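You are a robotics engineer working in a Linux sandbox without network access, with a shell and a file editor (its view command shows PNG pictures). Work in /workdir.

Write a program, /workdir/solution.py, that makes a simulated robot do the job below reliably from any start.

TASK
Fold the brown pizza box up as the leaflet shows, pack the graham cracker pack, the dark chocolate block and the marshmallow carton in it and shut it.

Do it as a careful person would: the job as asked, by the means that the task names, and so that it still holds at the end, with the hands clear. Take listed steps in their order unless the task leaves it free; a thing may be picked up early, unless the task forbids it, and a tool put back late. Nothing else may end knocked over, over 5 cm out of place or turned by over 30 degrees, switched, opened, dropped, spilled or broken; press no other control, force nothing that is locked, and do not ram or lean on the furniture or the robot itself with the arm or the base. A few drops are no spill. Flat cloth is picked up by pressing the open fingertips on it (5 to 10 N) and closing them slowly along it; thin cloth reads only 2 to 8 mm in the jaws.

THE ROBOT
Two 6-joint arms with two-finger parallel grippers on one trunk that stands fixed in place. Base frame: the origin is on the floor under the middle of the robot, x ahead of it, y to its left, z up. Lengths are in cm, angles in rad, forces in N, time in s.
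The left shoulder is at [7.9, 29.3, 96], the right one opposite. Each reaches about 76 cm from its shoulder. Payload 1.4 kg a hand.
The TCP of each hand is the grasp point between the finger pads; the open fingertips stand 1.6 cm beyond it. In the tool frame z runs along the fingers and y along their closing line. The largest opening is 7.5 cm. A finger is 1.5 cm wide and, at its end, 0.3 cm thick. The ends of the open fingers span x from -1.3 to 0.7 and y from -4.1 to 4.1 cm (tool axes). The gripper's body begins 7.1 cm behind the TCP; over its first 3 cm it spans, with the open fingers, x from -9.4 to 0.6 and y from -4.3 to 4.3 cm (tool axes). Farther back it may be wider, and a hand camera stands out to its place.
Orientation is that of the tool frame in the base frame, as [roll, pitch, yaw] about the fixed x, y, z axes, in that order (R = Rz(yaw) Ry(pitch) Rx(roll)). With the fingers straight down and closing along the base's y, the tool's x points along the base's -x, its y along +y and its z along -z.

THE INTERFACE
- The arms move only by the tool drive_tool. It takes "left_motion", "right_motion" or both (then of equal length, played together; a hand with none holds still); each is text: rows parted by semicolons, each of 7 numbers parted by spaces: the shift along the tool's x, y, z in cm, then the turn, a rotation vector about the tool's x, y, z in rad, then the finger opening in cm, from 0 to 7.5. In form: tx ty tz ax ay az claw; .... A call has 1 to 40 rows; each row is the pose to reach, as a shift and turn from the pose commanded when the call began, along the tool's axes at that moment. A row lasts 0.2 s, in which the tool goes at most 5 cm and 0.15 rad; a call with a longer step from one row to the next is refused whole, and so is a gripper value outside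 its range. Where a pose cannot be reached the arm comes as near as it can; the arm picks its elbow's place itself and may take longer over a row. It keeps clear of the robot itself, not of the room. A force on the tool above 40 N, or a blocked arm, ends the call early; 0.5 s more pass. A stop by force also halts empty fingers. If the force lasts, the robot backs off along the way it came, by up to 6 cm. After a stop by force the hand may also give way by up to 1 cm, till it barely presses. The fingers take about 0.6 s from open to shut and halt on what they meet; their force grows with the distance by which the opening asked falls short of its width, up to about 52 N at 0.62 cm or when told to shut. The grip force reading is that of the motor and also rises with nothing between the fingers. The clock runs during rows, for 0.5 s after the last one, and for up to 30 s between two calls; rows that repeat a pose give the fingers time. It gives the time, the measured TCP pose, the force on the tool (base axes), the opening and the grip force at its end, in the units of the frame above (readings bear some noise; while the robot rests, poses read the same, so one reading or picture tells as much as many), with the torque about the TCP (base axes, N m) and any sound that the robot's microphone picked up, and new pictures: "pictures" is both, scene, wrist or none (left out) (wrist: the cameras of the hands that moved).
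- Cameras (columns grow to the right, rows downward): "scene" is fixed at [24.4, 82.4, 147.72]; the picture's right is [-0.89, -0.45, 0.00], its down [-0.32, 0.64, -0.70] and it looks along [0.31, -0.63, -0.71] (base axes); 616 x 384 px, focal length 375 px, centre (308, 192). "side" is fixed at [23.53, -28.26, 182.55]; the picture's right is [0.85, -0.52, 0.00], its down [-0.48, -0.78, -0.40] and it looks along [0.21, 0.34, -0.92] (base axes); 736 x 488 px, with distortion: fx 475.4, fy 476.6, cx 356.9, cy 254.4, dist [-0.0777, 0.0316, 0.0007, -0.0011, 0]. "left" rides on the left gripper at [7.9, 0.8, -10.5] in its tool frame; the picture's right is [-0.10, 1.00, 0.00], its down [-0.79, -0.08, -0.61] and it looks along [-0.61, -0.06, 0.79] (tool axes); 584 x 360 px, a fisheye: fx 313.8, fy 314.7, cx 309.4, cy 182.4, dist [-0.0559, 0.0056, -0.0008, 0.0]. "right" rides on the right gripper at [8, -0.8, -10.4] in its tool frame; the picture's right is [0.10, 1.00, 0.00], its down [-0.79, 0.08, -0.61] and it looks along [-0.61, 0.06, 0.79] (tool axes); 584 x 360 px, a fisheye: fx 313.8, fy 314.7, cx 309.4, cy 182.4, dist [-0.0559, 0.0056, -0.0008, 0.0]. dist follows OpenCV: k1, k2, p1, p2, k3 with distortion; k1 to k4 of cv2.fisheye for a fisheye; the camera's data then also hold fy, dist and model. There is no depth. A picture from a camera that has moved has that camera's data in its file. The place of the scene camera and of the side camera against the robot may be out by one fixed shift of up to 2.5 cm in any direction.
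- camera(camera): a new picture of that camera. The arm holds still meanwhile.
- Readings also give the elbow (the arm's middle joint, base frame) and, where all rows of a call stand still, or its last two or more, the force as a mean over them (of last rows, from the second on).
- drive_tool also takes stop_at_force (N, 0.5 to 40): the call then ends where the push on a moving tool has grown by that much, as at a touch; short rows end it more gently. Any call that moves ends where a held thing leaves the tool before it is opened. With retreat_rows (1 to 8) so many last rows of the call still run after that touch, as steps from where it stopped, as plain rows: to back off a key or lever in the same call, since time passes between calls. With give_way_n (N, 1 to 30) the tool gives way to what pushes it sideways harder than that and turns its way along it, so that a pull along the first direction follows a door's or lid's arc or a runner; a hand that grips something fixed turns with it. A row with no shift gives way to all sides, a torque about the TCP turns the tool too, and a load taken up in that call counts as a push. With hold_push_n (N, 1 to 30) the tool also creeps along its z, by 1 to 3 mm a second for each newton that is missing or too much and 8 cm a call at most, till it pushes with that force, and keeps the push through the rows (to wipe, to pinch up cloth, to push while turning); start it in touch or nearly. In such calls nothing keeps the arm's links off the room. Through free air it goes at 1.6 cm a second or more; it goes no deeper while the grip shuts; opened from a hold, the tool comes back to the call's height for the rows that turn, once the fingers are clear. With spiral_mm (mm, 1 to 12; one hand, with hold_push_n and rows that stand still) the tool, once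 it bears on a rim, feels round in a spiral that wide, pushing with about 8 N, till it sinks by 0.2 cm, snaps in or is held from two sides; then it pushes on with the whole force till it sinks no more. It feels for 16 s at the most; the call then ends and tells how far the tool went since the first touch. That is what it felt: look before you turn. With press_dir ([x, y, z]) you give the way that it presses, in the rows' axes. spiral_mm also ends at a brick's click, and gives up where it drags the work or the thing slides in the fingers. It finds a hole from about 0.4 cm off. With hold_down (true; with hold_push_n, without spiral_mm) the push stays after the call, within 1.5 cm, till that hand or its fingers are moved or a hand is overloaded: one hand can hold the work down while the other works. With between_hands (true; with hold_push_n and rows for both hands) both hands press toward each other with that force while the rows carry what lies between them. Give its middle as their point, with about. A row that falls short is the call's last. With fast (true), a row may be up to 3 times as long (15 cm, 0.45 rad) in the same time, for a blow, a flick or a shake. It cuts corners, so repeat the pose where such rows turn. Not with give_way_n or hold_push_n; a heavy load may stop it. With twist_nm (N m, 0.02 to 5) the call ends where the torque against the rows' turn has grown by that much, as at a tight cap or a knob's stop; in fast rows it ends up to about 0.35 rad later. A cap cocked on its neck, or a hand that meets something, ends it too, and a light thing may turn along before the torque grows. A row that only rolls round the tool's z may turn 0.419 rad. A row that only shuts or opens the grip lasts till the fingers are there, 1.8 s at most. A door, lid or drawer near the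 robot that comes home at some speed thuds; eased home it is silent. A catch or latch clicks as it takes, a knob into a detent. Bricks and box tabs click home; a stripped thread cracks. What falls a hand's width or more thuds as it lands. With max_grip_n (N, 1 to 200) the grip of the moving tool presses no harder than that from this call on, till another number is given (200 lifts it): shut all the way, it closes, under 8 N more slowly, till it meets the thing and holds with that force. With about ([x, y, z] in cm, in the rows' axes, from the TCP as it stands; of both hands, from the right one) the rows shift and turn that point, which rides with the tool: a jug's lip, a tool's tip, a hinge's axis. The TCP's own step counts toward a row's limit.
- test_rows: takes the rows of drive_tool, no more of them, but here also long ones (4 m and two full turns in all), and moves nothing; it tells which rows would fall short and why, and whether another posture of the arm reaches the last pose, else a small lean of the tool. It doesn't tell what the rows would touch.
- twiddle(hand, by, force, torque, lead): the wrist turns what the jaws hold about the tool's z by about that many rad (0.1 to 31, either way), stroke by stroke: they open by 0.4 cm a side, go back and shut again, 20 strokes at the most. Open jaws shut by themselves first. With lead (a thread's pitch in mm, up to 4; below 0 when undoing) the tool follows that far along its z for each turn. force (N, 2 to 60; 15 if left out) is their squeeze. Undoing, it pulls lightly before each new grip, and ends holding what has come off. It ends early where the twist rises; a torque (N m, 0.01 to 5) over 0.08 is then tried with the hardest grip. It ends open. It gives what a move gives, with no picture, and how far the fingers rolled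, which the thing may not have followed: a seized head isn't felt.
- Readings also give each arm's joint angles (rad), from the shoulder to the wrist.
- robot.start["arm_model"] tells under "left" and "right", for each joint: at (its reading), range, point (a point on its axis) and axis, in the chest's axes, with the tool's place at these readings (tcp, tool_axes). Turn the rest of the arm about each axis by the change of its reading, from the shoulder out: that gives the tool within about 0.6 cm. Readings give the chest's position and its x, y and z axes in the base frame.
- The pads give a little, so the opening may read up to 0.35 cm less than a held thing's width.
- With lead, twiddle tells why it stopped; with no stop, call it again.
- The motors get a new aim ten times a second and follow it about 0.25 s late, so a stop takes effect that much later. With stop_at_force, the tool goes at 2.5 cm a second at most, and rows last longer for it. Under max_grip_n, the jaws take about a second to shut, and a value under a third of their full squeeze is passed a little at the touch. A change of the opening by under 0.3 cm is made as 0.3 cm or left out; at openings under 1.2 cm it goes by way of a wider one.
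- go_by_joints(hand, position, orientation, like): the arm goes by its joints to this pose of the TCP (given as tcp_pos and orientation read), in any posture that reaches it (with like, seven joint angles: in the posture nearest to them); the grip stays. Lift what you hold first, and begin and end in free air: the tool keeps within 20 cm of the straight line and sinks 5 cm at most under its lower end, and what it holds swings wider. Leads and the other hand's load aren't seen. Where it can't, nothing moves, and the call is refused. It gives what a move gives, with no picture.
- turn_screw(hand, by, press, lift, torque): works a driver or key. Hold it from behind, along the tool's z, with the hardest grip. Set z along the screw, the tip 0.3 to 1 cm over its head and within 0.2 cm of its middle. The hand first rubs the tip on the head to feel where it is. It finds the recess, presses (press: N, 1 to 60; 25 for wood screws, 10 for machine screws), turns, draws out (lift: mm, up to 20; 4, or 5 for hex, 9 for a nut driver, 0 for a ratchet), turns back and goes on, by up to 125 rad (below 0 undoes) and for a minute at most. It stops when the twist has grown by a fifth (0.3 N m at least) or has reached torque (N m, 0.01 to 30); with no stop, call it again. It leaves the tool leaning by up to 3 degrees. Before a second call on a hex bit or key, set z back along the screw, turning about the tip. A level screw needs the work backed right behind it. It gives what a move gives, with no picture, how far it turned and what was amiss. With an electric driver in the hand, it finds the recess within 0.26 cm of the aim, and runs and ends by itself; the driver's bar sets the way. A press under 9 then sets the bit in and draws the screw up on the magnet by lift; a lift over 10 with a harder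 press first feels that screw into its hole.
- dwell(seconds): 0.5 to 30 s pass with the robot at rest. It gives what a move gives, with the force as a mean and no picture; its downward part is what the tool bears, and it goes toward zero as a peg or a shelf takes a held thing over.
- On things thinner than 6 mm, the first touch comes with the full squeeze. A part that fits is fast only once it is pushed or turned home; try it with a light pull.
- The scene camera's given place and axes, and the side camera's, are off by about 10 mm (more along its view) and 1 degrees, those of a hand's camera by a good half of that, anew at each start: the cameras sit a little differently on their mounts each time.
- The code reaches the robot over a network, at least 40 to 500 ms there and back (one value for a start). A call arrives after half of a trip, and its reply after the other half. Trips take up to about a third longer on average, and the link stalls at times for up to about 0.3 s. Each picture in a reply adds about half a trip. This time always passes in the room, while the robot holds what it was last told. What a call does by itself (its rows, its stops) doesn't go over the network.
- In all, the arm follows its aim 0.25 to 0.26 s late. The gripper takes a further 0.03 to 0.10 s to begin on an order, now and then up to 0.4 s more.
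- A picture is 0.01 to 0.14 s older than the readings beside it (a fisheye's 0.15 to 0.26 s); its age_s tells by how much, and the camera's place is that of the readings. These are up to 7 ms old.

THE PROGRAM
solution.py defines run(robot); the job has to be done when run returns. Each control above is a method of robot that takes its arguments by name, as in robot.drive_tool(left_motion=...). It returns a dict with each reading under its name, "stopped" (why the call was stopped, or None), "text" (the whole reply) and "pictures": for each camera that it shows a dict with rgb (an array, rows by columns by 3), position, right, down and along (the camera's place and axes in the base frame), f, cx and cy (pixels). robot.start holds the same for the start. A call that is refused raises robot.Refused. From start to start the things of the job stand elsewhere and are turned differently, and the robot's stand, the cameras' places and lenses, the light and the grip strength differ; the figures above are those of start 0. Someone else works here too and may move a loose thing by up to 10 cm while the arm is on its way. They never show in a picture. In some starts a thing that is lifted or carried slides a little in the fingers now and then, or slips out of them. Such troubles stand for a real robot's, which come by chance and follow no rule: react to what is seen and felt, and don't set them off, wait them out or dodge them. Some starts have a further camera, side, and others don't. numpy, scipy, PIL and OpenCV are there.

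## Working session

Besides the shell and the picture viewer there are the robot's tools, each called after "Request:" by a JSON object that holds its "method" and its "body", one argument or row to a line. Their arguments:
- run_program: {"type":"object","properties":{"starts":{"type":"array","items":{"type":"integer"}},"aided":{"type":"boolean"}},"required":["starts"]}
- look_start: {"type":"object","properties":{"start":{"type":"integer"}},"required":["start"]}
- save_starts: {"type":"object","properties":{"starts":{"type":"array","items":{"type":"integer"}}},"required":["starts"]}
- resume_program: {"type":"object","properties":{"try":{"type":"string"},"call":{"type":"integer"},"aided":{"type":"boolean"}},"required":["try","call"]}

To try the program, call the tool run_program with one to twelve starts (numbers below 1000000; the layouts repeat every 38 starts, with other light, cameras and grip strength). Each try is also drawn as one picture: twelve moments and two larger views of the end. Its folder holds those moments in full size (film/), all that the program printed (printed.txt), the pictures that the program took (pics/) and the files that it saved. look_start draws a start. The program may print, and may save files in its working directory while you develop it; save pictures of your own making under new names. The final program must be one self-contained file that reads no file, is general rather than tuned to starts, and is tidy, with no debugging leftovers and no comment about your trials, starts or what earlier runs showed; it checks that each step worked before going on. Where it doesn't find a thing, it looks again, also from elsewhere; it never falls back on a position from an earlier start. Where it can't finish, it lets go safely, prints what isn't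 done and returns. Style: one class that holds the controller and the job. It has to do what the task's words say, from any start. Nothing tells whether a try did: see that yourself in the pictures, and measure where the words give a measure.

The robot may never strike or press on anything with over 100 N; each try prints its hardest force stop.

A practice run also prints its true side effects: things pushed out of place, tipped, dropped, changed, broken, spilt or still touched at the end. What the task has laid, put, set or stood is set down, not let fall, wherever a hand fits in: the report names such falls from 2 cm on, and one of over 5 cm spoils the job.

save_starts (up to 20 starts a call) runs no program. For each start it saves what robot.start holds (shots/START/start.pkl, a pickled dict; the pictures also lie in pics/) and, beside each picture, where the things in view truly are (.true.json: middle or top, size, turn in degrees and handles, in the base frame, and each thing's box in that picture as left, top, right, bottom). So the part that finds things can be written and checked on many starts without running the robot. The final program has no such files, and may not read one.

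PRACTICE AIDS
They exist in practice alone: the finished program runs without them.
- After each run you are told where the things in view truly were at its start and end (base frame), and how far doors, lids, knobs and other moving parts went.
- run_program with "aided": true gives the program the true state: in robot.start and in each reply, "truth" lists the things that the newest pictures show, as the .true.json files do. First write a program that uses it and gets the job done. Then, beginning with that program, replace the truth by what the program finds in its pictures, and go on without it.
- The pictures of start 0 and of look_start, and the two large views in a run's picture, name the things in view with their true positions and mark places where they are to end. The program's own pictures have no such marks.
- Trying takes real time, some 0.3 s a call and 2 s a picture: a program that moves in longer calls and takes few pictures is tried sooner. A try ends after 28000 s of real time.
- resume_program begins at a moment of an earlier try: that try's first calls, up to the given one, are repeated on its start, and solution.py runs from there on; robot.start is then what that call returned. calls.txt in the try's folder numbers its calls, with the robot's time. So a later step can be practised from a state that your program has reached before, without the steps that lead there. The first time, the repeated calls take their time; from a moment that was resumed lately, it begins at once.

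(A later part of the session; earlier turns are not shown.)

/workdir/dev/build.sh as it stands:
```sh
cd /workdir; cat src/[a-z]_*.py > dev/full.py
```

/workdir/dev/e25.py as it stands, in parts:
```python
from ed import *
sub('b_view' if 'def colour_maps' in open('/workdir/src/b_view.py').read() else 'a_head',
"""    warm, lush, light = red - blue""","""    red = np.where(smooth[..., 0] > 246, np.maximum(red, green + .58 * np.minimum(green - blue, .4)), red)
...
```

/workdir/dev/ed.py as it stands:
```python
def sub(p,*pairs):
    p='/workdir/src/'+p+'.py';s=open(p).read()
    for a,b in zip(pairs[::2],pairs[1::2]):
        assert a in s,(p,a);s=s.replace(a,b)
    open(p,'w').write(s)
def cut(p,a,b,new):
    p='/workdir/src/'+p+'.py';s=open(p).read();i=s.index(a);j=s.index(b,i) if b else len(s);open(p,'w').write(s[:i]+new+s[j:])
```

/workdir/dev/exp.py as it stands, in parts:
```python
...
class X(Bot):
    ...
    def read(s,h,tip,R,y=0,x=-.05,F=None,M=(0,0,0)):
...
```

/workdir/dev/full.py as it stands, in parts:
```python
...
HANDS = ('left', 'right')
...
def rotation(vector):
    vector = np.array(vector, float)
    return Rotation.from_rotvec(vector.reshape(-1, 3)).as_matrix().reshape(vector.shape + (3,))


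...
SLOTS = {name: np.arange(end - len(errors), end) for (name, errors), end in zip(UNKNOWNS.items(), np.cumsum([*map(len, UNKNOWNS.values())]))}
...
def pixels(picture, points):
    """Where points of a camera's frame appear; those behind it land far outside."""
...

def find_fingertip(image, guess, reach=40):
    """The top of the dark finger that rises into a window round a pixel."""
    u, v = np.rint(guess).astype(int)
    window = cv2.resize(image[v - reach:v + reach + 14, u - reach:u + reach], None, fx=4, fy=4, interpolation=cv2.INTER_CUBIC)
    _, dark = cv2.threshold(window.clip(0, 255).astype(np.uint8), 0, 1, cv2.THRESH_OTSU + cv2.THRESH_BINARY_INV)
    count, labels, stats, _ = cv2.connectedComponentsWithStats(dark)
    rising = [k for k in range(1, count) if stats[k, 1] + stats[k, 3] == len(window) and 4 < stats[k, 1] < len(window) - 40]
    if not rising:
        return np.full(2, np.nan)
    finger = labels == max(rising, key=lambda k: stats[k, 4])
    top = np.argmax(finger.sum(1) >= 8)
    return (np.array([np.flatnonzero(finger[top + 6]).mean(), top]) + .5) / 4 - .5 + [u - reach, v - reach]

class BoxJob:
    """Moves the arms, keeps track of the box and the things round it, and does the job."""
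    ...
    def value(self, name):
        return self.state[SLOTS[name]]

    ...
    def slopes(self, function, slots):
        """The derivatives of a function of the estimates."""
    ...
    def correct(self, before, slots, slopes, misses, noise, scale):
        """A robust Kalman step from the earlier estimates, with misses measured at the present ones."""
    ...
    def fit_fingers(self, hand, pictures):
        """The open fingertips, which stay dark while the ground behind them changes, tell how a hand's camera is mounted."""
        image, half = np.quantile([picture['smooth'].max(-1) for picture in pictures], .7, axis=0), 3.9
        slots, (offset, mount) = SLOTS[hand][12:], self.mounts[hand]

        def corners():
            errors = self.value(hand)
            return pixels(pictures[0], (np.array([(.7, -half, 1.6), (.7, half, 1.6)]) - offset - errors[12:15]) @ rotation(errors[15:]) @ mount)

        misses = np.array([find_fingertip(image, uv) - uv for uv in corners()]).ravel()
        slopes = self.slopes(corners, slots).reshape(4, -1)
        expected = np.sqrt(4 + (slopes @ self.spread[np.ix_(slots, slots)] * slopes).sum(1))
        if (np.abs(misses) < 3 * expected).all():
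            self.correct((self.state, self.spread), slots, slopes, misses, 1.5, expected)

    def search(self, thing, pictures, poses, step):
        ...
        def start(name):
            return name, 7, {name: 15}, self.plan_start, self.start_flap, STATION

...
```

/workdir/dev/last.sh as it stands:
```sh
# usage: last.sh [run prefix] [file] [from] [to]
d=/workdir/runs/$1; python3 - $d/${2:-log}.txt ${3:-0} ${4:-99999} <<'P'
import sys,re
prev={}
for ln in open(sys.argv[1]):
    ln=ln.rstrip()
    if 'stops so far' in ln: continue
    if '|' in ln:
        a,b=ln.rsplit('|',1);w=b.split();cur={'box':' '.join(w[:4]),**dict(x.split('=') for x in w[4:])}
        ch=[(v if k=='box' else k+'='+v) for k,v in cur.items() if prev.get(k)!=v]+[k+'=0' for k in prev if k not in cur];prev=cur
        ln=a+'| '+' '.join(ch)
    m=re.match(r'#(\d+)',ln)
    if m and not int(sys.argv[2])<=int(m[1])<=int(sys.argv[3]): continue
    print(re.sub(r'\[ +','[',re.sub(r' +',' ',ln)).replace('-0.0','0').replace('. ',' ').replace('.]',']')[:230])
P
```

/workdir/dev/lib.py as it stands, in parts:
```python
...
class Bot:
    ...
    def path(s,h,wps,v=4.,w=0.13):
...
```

View /workdir/view/b.png

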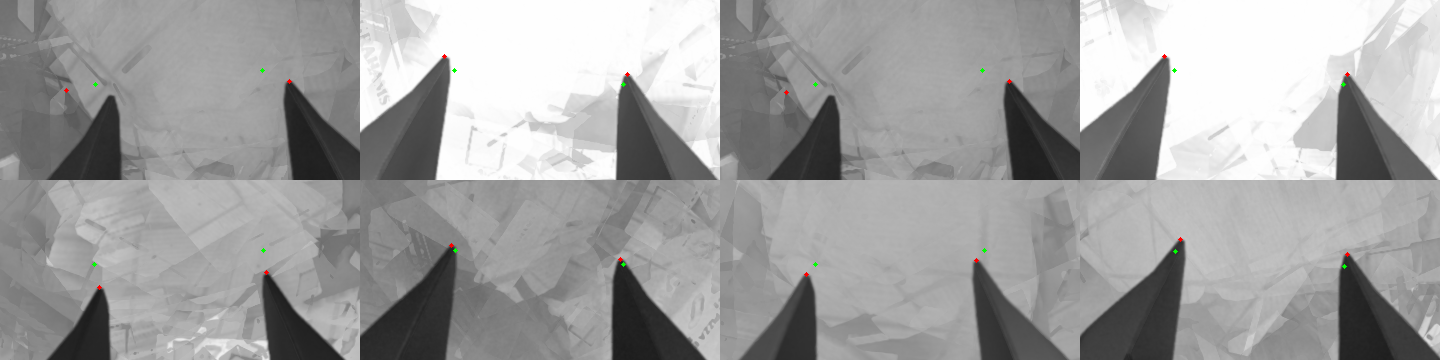

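```bash
cd /workdir/dev && cat > e28.py <<'E'
from ed import *
f='b_view' if 'def find_fingertip' in open('/workdir/src/b_view.py').read() else 'a_head'
sub(f,"_, dark = cv2.threshold(window.clip(0, 255).astype(np.uint8), 0,","_, dark = cv2.threshold(np.uint8(45 * np.log(window.clip(0, 255) + 20)), 0,")
sub('d_see',"""        expected = np.sqrt(4 + (slopes @ self.spread[np.ix_(slots, slots)] * slopes).sum(1))
        if (np.abs(misses) < 3 * expected).all():
            self.correct((self.state, self.spread), slots, slopes, misses, 1.5, expected)
""","""        expected = 4 * np.eye(4) + slopes @ self.spread[np.ix_(slots, slots)] @ slopes.T
        if misses @ np.linalg.solve(expected, misses) < 20:
            self.correct((self.state, self.spread), slots, slopes, misses, 1.5, np.sqrt(np.diag(expected)))
""")
E
cp full.py old_full.py; python3 e28.py; cd ..; bash dev/build.sh; cd dev; cat > t64.py <<'E'
from rp import *
import old_full
for d in sorted(glob.glob('/workdir/runs/0[78]*/taken.txt')):
    run=d.split('/')[-2];n=int(run.split('start')[1])
    class F: start=start(n)
    b=BoxJob(F)
    for h in HANDS:
        Fs=[f for f in sorted(glob.glob('/workdir/runs/%s/pics/*_%s.png'%(run,h)),key=lambda f:int(os.path.basename(f).split('_')[0]))][1:9]
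        if len(Fs)<8: continue
        P=[cv2.GaussianBlur(cv2.imread(f).astype(np.float32),(0,0),.8).max(-1) for f in Fs];p=F.start['pictures'][h];offset,mount=b.mounts[h]
        def corners():
            errors = b.value(h)
            return pixels(p, (np.array([(.7, -3.9, 1.6), (.7, 3.9, 1.6)]) - offset - errors[12:15]) @ rotation(errors[15:]) @ mount)
        uv=corners();slots=SLOTS[h][12:];sl=b.slopes(corners,slots).reshape(4,-1);S=4*np.eye(4)+sl@b.spread[np.ix_(slots,slots)]@sl.T;o=[]
        for fn,q in((old_full.find_fingertip,.7),(find_fingertip,.7),(find_fingertip,.85)):
            image=np.quantile(P,q,axis=0);m=(np.array([fn(image,u) for u in uv])-uv).ravel();o+=[m,round(m@np.linalg.solve(S,m),1)]
        print(run,h[0],o[0],o[1],'|',o[2]-o[0],o[3],'|',o[4]-o[0],o[5])
E
python3 t64.py | sed 's/  */ /g'
```

```text
073_start0 l [-12. 9.6 -8.6 9.7] 1.0 | [-0.1 0.5 0. 0.5] 1.1 | [-0.1 0.2 0. 0.5] 1.1
073_start0 r [ -3.1 -22.7 0.8 -22.2] 2.1 | [0. 0.5 0.1 0.5] 2.0 | [0.1 0.2 0. 0.2] 2.0
073_start1 l [-8.5 6.3 -9.5 5.6] 0.5 | [ 0.2 0.2 -0.1 0.2] 0.5 | [ 0.4 0.2 -0.1 0.2] 0.5
073_start1 r [-8. 7.3 -7.9 7.3] 0.5 | [0. 0.5 0. 0.2] 0.5 | [0.1 0.2 0.1 0. ] 0.5
075_start0 l [-12. 9.6 -8.7 10. ] 1.0 | [-0.1 0.5 0.1 0.2] 1.1 | [-0.1 0.5 0.1 0.2] 1.1
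075_start0 r [ -3.1 -22.7 0.8 -22.2] 2.1 | [0. 0.5 0.1 0.5] 2.0 | [0.1 0.2 0. 0.2] 2.0
075_start1 l [-7.9 6.3 -9.5 5.6] 0.5 | [-0.1 0.2 0. 0.2] 0.5 | [ 0. 0.2 -0.2 0.2] 0.5
075_start1 r [-8. 7.3 -7.9 7.1] 0.4 | [0. 0.2 0.1 0.5] 0.5 | [-0.1 0.2 0.1 0.2] 0.5
075_start2 l [-11.9 -3.1 -10.5 -2.5] 0.7 | [ 0. 0.2 -0.1 0.2] 0.6 | [0.1 0.2 0. 0.2] 0.6
075_start2 r [ -4.9 7. -15.7 5.3] 2.3 | [-0.1 0.5 0. 0.5] 2.3 | [-0.1 0.2 0. 0.5] 2.3
075_start7 l [16.5 18. 15.8 18.2] 2.3 | [-0.1 0.2 0. 0.2] 2.3 | [0.2 0.2 0.1 0.2] 2.4
075_start7 r [ -4.6 -19.9 19.1 -17.6] 9.4 | [-0.1 0.5 0. 0.5] 9.4 | [-0.1 0.2 0.2 0.8] 9.6
076_start0 l [-12. 9.6 -8.7 9.7] 1.0 | [-0.1 0.5 0.1 0.5] 1.1 | [-0.1 0.5 0.1 0.5] 1.1
076_start0 r [ -3.1 -22.7 0.8 -22.2] 2.1 | [0. 0.5 0.1 0.5] 2.0 | [0.1 0.2 0. 0.2] 2.0
076_start1 l [-7.9 6.3 -9.5 5.6] 0.5 | [-0.1 0.2 0. 0.2] 0.5 | [ 0. 0.2 -0.2 0.2] 0.5
076_start1 r [-7.9 7.3 -7.9 7.1] 0.4 | [-0.1 0.2 0.1 0.5] 0.5 | [-0.2 0.2 0.1 0.2] 0.5
076_start14 l [ 8.6 -1.4 -3.9 -0.6] 2.3 | [0. 0.2 0. 0.2] 2.3 | [0.1 0.2 0. 0.5] 2.3
076_start14 r [ -5. -3.5 -11.1 -4.2] 0.9 | [0. 0.5 0. 0.2] 0.9 | [-0.1 0.5 0. 0.2] 0.9
076_start15 l [18.8 -0.3 18. 2.1] 1.5 | [-0.1 0.2 0.1 0.5] 1.5 | [0. 0.2 0.1 0.5] 1.5
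076_start15 r [-9.7 3.9 5.9 4.5] 3.5 | [0. 0.5 0. 0.5] 3.5 | [ 0.1 0.5 -0.2 0.2] 3.3
077_start24 l [ -8.2 0.8 -14.4 0.4] 1.0 | [0. 0.5 0. 0.2] 1.0 | [0. 0.5 0. 0.5] 1.0
077_start24 r [ 4.7 3.9 14.9 4.4] 2.0 | [0. 0.2 0.1 0.5] 2.1 | [0.1 0.2 0.1 0.5] 2.0
077_start3 l [-0.1 -1.2 -0.2 -0. ] 0.1 | [0. 0.5 0. 0.2] 0.0 | [-0.1 0.2 -0.1 0.5] 0.1
077_start3 r [ 6.1 5.4 -0.2 5.7] 0.7 | [0. 0.5 0. 0.5] 0.7 | [0.1 0.5 0. 0.2] 0.7
077_start31 l [-29.1 8.4 26.3 10.9] 46.5 | [44.5 2.5 0. 0.2] 3.8 | [44.5 2.5 0. 0.2] 3.8
077_start31 r [ -9.8 -14.2 4.1 -9.6] 3.9 | [-0.1 0.2 0. 0.2] 3.9 | [ 0.1 0.8 -0.1 0.2] 3.6
077_start4 l [12. -0.2 14.1 1.3] 0.8 | [0. 0.2 0.1 0.5] 0.8 | [0.1 0.2 0.1 0.2] 0.8
077_start4 r [-7.3 -1.5 -5.7 -2.7] 0.3 | [0. 0.2 0.1 0.2] 0.3 | [0. 0.2 0.4 0.5] 0.3
081_start17 l [-9.5 10.6 -7.7 10.1] 0.8 | [-0.2 0.5 0. 0.5] 0.8 | [ 0. 0.5 -0.1 0.2] 0.8
081_start17 r [ 4.9 -12.4 3. -12.1] 0.7 | [ 0. 0.2 -0.1 0.2] 0.6 | [0. 0.2 0. 0.2] 0.6
081_start22 l [ 4.3 1.4 -4.4 3. ] 1.1 | [0.1 0.5 0. 0.2] 1.1 | [ 0.1 0.2 -0.1 0.2] 1.2
081_start22 r [-4.3 -2. -0.5 -2.3] 0.2 | [-0.1 0.2 0. 0.2] 0.3 | [0.1 0.5 0.2 0.2] 0.3
081_start29 l [11.9 -9.1 1. -7.8] 2.2 | [0. 0.2 0. 0.2] 2.2 | [ 0. 0. -0.1 0. ] 2.3
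081_start29 r [-10.1 5.1 2.1 6.4] 2.3 | [ 0.1 0.5 -5.8 0.5] 1.0 | [ 0.2 0.2 -5.8 0.5] 1.0
081_start31 l [-29.1 5.9 26.3 10.9] 48.2 | [44.5 5. 0. 0.2] 3.8 | [44.5 5. -0.1 0.2] 3.8
081_start31 r [ -9.8 -14.2 4.1 -9.6] 3.9 | [-0.1 0.5 0. 0.2] 3.8 | [ 0.2 0.5 -0.1 0.2] 3.6
081_start32 l [ 3.7 -6. 8.2 -6.8] 0.6 | [0. 0.2 0.1 0.2] 0.6 | [0. 0.5 0. 0. ] 0.6
081_start32 r [ 17.2 -21.4 8.4 -20. ] 3.3 | [-0.1 0.2 0. 0.5] 3.2 | [0. 0.2 0. 0.5] 3.3
081_start36 l [ 5. 23.2 3.3 22.5] 2.1 | [0. 0.5 0. 0.8] 2.2 | [0. 0.5 0. 0.8] 2.2
081_start36 r [-3.6 -5.3 -3.2 -5. ] 0.2 | [-0.1 0.5 0. 0.2] 0.1 | [-0.1 0.2 0. 0.2] 0.1
081_start4 l [12. -0.2 14.1 1.3] 0.8 | [0. 0.2 0.1 0.5] 0.8 | [0.1 0.2 0.1 0.2] 0.8
081_start4 r [-7.3 -1.8 -5.7 -2.7] 0.2 | [0. 0.2 0.1 0.2] 0.2 | [0. 0.2 0.1 0.2] 0.2
081_start5 l [ 5. -4.1 -2.4 -2.2] 0.9 | [-0.1 0.5 0.1 0.5] 0.9 | [-0.1 0.2 0.1 0.2] 0.9
081_start5 r [-0.3 -3.2 2.6 -1.3] 0.3 | [0. 0.5 0.1 0.5] 0.3 | [0. 0.2 0. 0.2] 0.3
```

```bash
cd /workdir && bash dev/last.sh 081_start5 | sed 's/\(dcb\|gcp\|mc\)\[[^]]*\][-0-9]* / /g; s/; the commanded pose is now the measured one//g' | grep -v '>>' | cut -c1-190
```

```text
#40 survey e[0.4 0.6 0.4] z75.37 [174, 155, 74, 112, 61, 109, 116, 97] [94, 112, 132, 131, 133, 182, 197, 89, 139, 28, 29, 28, 52, 13, 44] | 47.6 19.4 y-14 t0
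#40 carry mc c0 r t=97/89
#52 sought mc [46.1 -30.4 3.1] [45.5, -31.0, 75.3] 180.0 0
#52 carry dcb c0 r t=127/124
#64 sought dcb [45.3 -22.1 0.2] [44.8, -22.3, 74.8] 9.0 0
#64 carry gcp c1 r t=156/154
#76 sought gcp [59.8 -21.9 1.4] [59.1, -22.4, 75.1] -100.0 0
#76 slide b [50 11 -0.2] left t=189/194
#91 seen e[0.5 0.4 0.1] | 49.2 10.8 y-11 t0
#91 start_flap ns cinf l t=237/254
#110 seen e[0.3 0.3 0] | ns=13
#110 slide b [42 8 -0.2] left t=302/363
#126 seen e[0.4 0.3 0.3] | 41.2 7.7 y-14 t0
#126 raise_flap ns c4 r t=349/434
#158 seen e[0.3 0.2 0.5] | 41.3 7.7 y-14 t0 ns=82 fs=1 nfe=-1 nbe=-1
#158 start_flap fs c6 l t=454/587
#177 seen e[0.4 0.3 0.9] | 41.5 7.6 y-14 t0 fs=6
#177 slide b [40 8 -0.1] left t=513/650
#195 seen e[0.3 0.2 0.5] | 39.9 8.0 y-9 t0
#195 raise_flap fs c5 r t=570/702
#228 seen e[0.3 0.3 0.6] | 40.2 7.6 y-9 t0 fs=83 ffe=-1 fbe=-1 fw=1
#228 crease ns c0 r t=673/839
#258 seen e[0.3 0.1 0.7] | ns=88 nfe=-12 nbe=-12 fw=0
#258 crease fs c0 r t=754/954
#288 seen e[0.4 0.3 0.8] | fs=87 ffe=-9 fbe=-9
#288 start_flap iw c4 r t=841/1080
#306 seen e[0.4 0.4 0.7] | 40.1 7.4 y-9 t0 fs=83 ffe=-8 iw=11
#306 slide b [46 8 0] left t=901/1164
#324 seen e[0.3 0.4 0.6] | 45.6 7.5 y-1 t0
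#324 fold_ear nfe c7 r t=968/1232
#348 seen e[0.3 0.3 0.6] ns-5 | 45.5 7.5 y-1 t0 nfe=88 nbe=-9
#348 fold_ear ffe c2 r t=1037/1312
#372 seen e[0.5 0.4 0.6] ns-5 | 45.3 7.4 y0 t0 fs=87 ffe=88 fbe=-6
#372 roll_front fw c2 r t=1106/1394
#402 seen e[0.4 0.3 0.6] ns-3 iw+5 | ffe=89 fw=44 wt=1 iw=13
#402 lock_front iw c1 r t=1179/1483
#438 seen e[0.3 0.4 0.4] wt+3 | 45.4 7.6 y1 t0 ns=89 fs=89 nfe=90 ffe=90 fw=90 wt=81 iw=98
#438 fold_ear nbe cinf l t=1275/1690
#461 seen e[0.4 0.3 0.2] wt+3 | 45.2 7.8 y1 t0 nbe=87
#461 fold_ear fbe c3 l t=1339/1832
#484 seen e[0.4 0.4 0.5] wt+3 | 45.3 7.5 y1 t0 fbe=89
#484 start_flap lf c0 l t=1403/1975
#503 seen e[0.4 0.4 0.6] wt+3 | 45.3 7.8 y1 t0 lf=15
#503 raise_lid bw c5 l t=1454/2073
#536 seen e[0.4 0.2 0] wt+3 | 45.3 7.5 y2 t0 bw=39 l=13 lf=2
#536 twist nW c28 l t=1550/2336
#562 seen e[0.4 0.3 0.0] wt+3 | 45.2 7.3 y2 t0 bw=32 l=11 nW=88 lf=-9
#562 slide b [46 8 0.6] left t=1646/2577
#580 seen e[0.1 0.1 -0.2] fs-3 wt+3 | 45.6 7.4 y34 t0
#580 twist fW c2 l t=1698/2643
#606 seen e[0.3 0.2 0.1] wt+3 bw-5 l+6 fW-50 | 45.4 6.8 y34 t0 fbe=88 bw=35 fW=90
#606 twist fW c2 l t=1790/2862
#615 TROUBLE the left fingers have missed the card ['twist:1598', 'pinch:682'] | 44.8 6.5 y34 t1
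#629 seen e[0.4 0.3 0.2] l+4 | 43.7 5.4 y31 t0 bw=34
#629 slide b [44 8 0.2] left t=1853/2995
#647 seen e[0.4 0.4 0.1] bw-3 l+4 | 43.3 7.7 y9 t0
#647 twist lf c2 l t=1904/3074
#649 TROUBLE the box is not where it was ['twist:1595', 'take_wall:1329', 'hover:62'] | 
#660 seen e[0.3 0.3 0.2] | 
#660 twist lf c2 l t=1933/3123
#686 seen e[0.4 0.3 -0.2] bw-5 l+5 lf-7 | 43.4 7.5 y9 t0 bw=24 l=12 lf=67
#686 carry dcb c0 r t=2006/3322
#697 located  t0 e[0.4 0.3 0.1] bw-5 l+5 lf-6 [141, 41]
#697 carry mc c0 r t=2040/3381
#701 TROUBLE the marshmallow carton is not in the fingers as it should be ['carry:1642', 'check_grip:1656'] | 
#712 sought mc [48.2 -40.2 3.3] [47.5, -40.6, 75.3] -171.0 0
#712 located  t0 mc OUT[-3.4 -48.1 1.3] t0 e[0.6 0.3 0.1] bw-5 l+5 lf-6 [139, 41, 0, 60, 0, 25, 43]
#712 carry mc c0 r t=2086/3450
#723 located  t0  t0 e[0.5 0.3 0.4] bw-5 l+5 lf-6 [81, 37, 52]
#723 carry gcp c0 r t=2117/3512
#739 sought mc [39 12.4 0.7] [39.2, 12.6, 75.6] -142.0 0
#739 located  t0  t13 mc OUT[-4.1 5.7 1.3] t0 e[4.8 -5.1 -27.6] wt+3 bw-5 l+6 lf-6    [-180, 24, -10, 0, -174, 0, 19, 29]
#739 carry mc c0 l t=2161/3590
#743 TROUBLE the marshmallow carton is not in the fingers as it should be ['carry:1642', 'check_grip:1656'] | 39.3 12.7 y38 t0 bw=25 l=11 lf=66
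#754 sought mc [38.7 14.5 0.6] [38.3, 14.6, 75.6] -144.0 0
#754 located  t0  t46 mc OUT[-4 7.8 1.3] t0 e[4.7 -5.3 -28.6] wt+3 bw-5 l+6 lf-6    [-175, 30, 10, 22, -159, 23, -10, 31]
#754 carry mc c2 r t=2202/3668
#759 TROUBLE the right arm stopped: stopped in row 3 (right hand): the held thing left the tool ['carry:1645', 'move:675', 'drive:49'] | 
#770 sought mc [37.1 16.8 0.7] [36.8, 16.6, 75.6] -141.0 0
#770 located  t0  t31 mc OUT[-5.3 10.4 1.3] t0 e[4.7 -5.3 -28.6] wt+3 bw-5 l+6 lf-6    [-185, 25, 18, 8, -179, 11, 0, 33]
#770 carry mc c4 l t=2239/3723
#776 TROUBLE the left arm stopped: stopped in row 4 (left hand): the held thing left the tool ['carry:1645', 'move:675', 'drive:49'] | 39.1 13.0 y38 t0
#789 sought mc [35.6 18.1 0.7] [35.3, 18.0, 75.6] -142.0 0
#789 located  t0  t32 mc OUT[-6.6 11.9 1.3] t0 e[4.9 -5.6 -28.6] wt+3 bw-6 l+6 lf-6    [-166, 41, 0, 0, -173, 0, 0, 33]
#789 carry mc c0 r t=2282/3777
#793 TROUBLE the marshmallow carton is not in the fingers as it should be ['carry:1642', 'check_grip:1656'] | 38.4 14.4 y37 t0 fbe=81 l=12
#799 sought mc [34 20.9 0.6] [33.7, 20.8, 75.6] -143.0 0
#799 carry mc c5 l t=2311/3841
#804 TROUBLE the marshmallow carton is not in the fingers as it should be ['carry:1646', 'check_grip:1656'] | 37.8 15.7 y37 t0 nbe=86 fbe=82 bw=26 l=13
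#815 sought gcp [38.5 18.5 0.7] [38.5, 18.4, 75.4] -142.0 0
#817 sought mc [33.6 21.1 0.7] [33.6, 20.9, 75.6] -141.0 0
#817 located  t0 gcp OUT[-3.6 11.9 1.1] t0 mc OUT[-8 15.2 1.3] t0 e[6.2 -8.3 -27.6] fbe+4 wt+3 bw-7 l+4 lf-5    [-174, 34, -14, 0, -186, -24, 0, -12, -23, -11, 41, 0, 35]
#817 carry mc c12 l t=2359/3929
#822 TROUBLE the marshmallow carton is not in the fingers as it should be ['carry:1646', 'check_grip:1656'] | nbe=88 l=12
#834 sought mc [34 20.9 0.7] [33.8, 20.6, 75.6] -142.0 0
#834 located  t0 mc OUT[-7.6 14.9 1.3] t0 e[6.2 -8.3 -27.6] fbe+4 wt+3 bw-7 l+5 lf-5    [-112, 36, 0, -167, 0, 0, 34]
#834 carry mc c15 l t=2424/4017
#838 TROUBLE the marshmallow carton is not in the fingers as it should be ['carry:1642', 'check_grip:1656'] | 38.0 15.7 y36 t0 nbe=96
#852 sought mc [34.5 20.6 0.7] [34.3, 20.3, 75.6] -142.0 0
#852 located  t0 mc OUT[-7.3 14.6 1.3] t0 e[5.8 -8.0 -26.6] fbe+4 wt+3 bw-7 l+5 lf-5    [-174, 20, 0, -184, 0, 0, 34]
#853 END t=2483/4127 20 | 38.2 15.4 y36 t0 nbe=87
```

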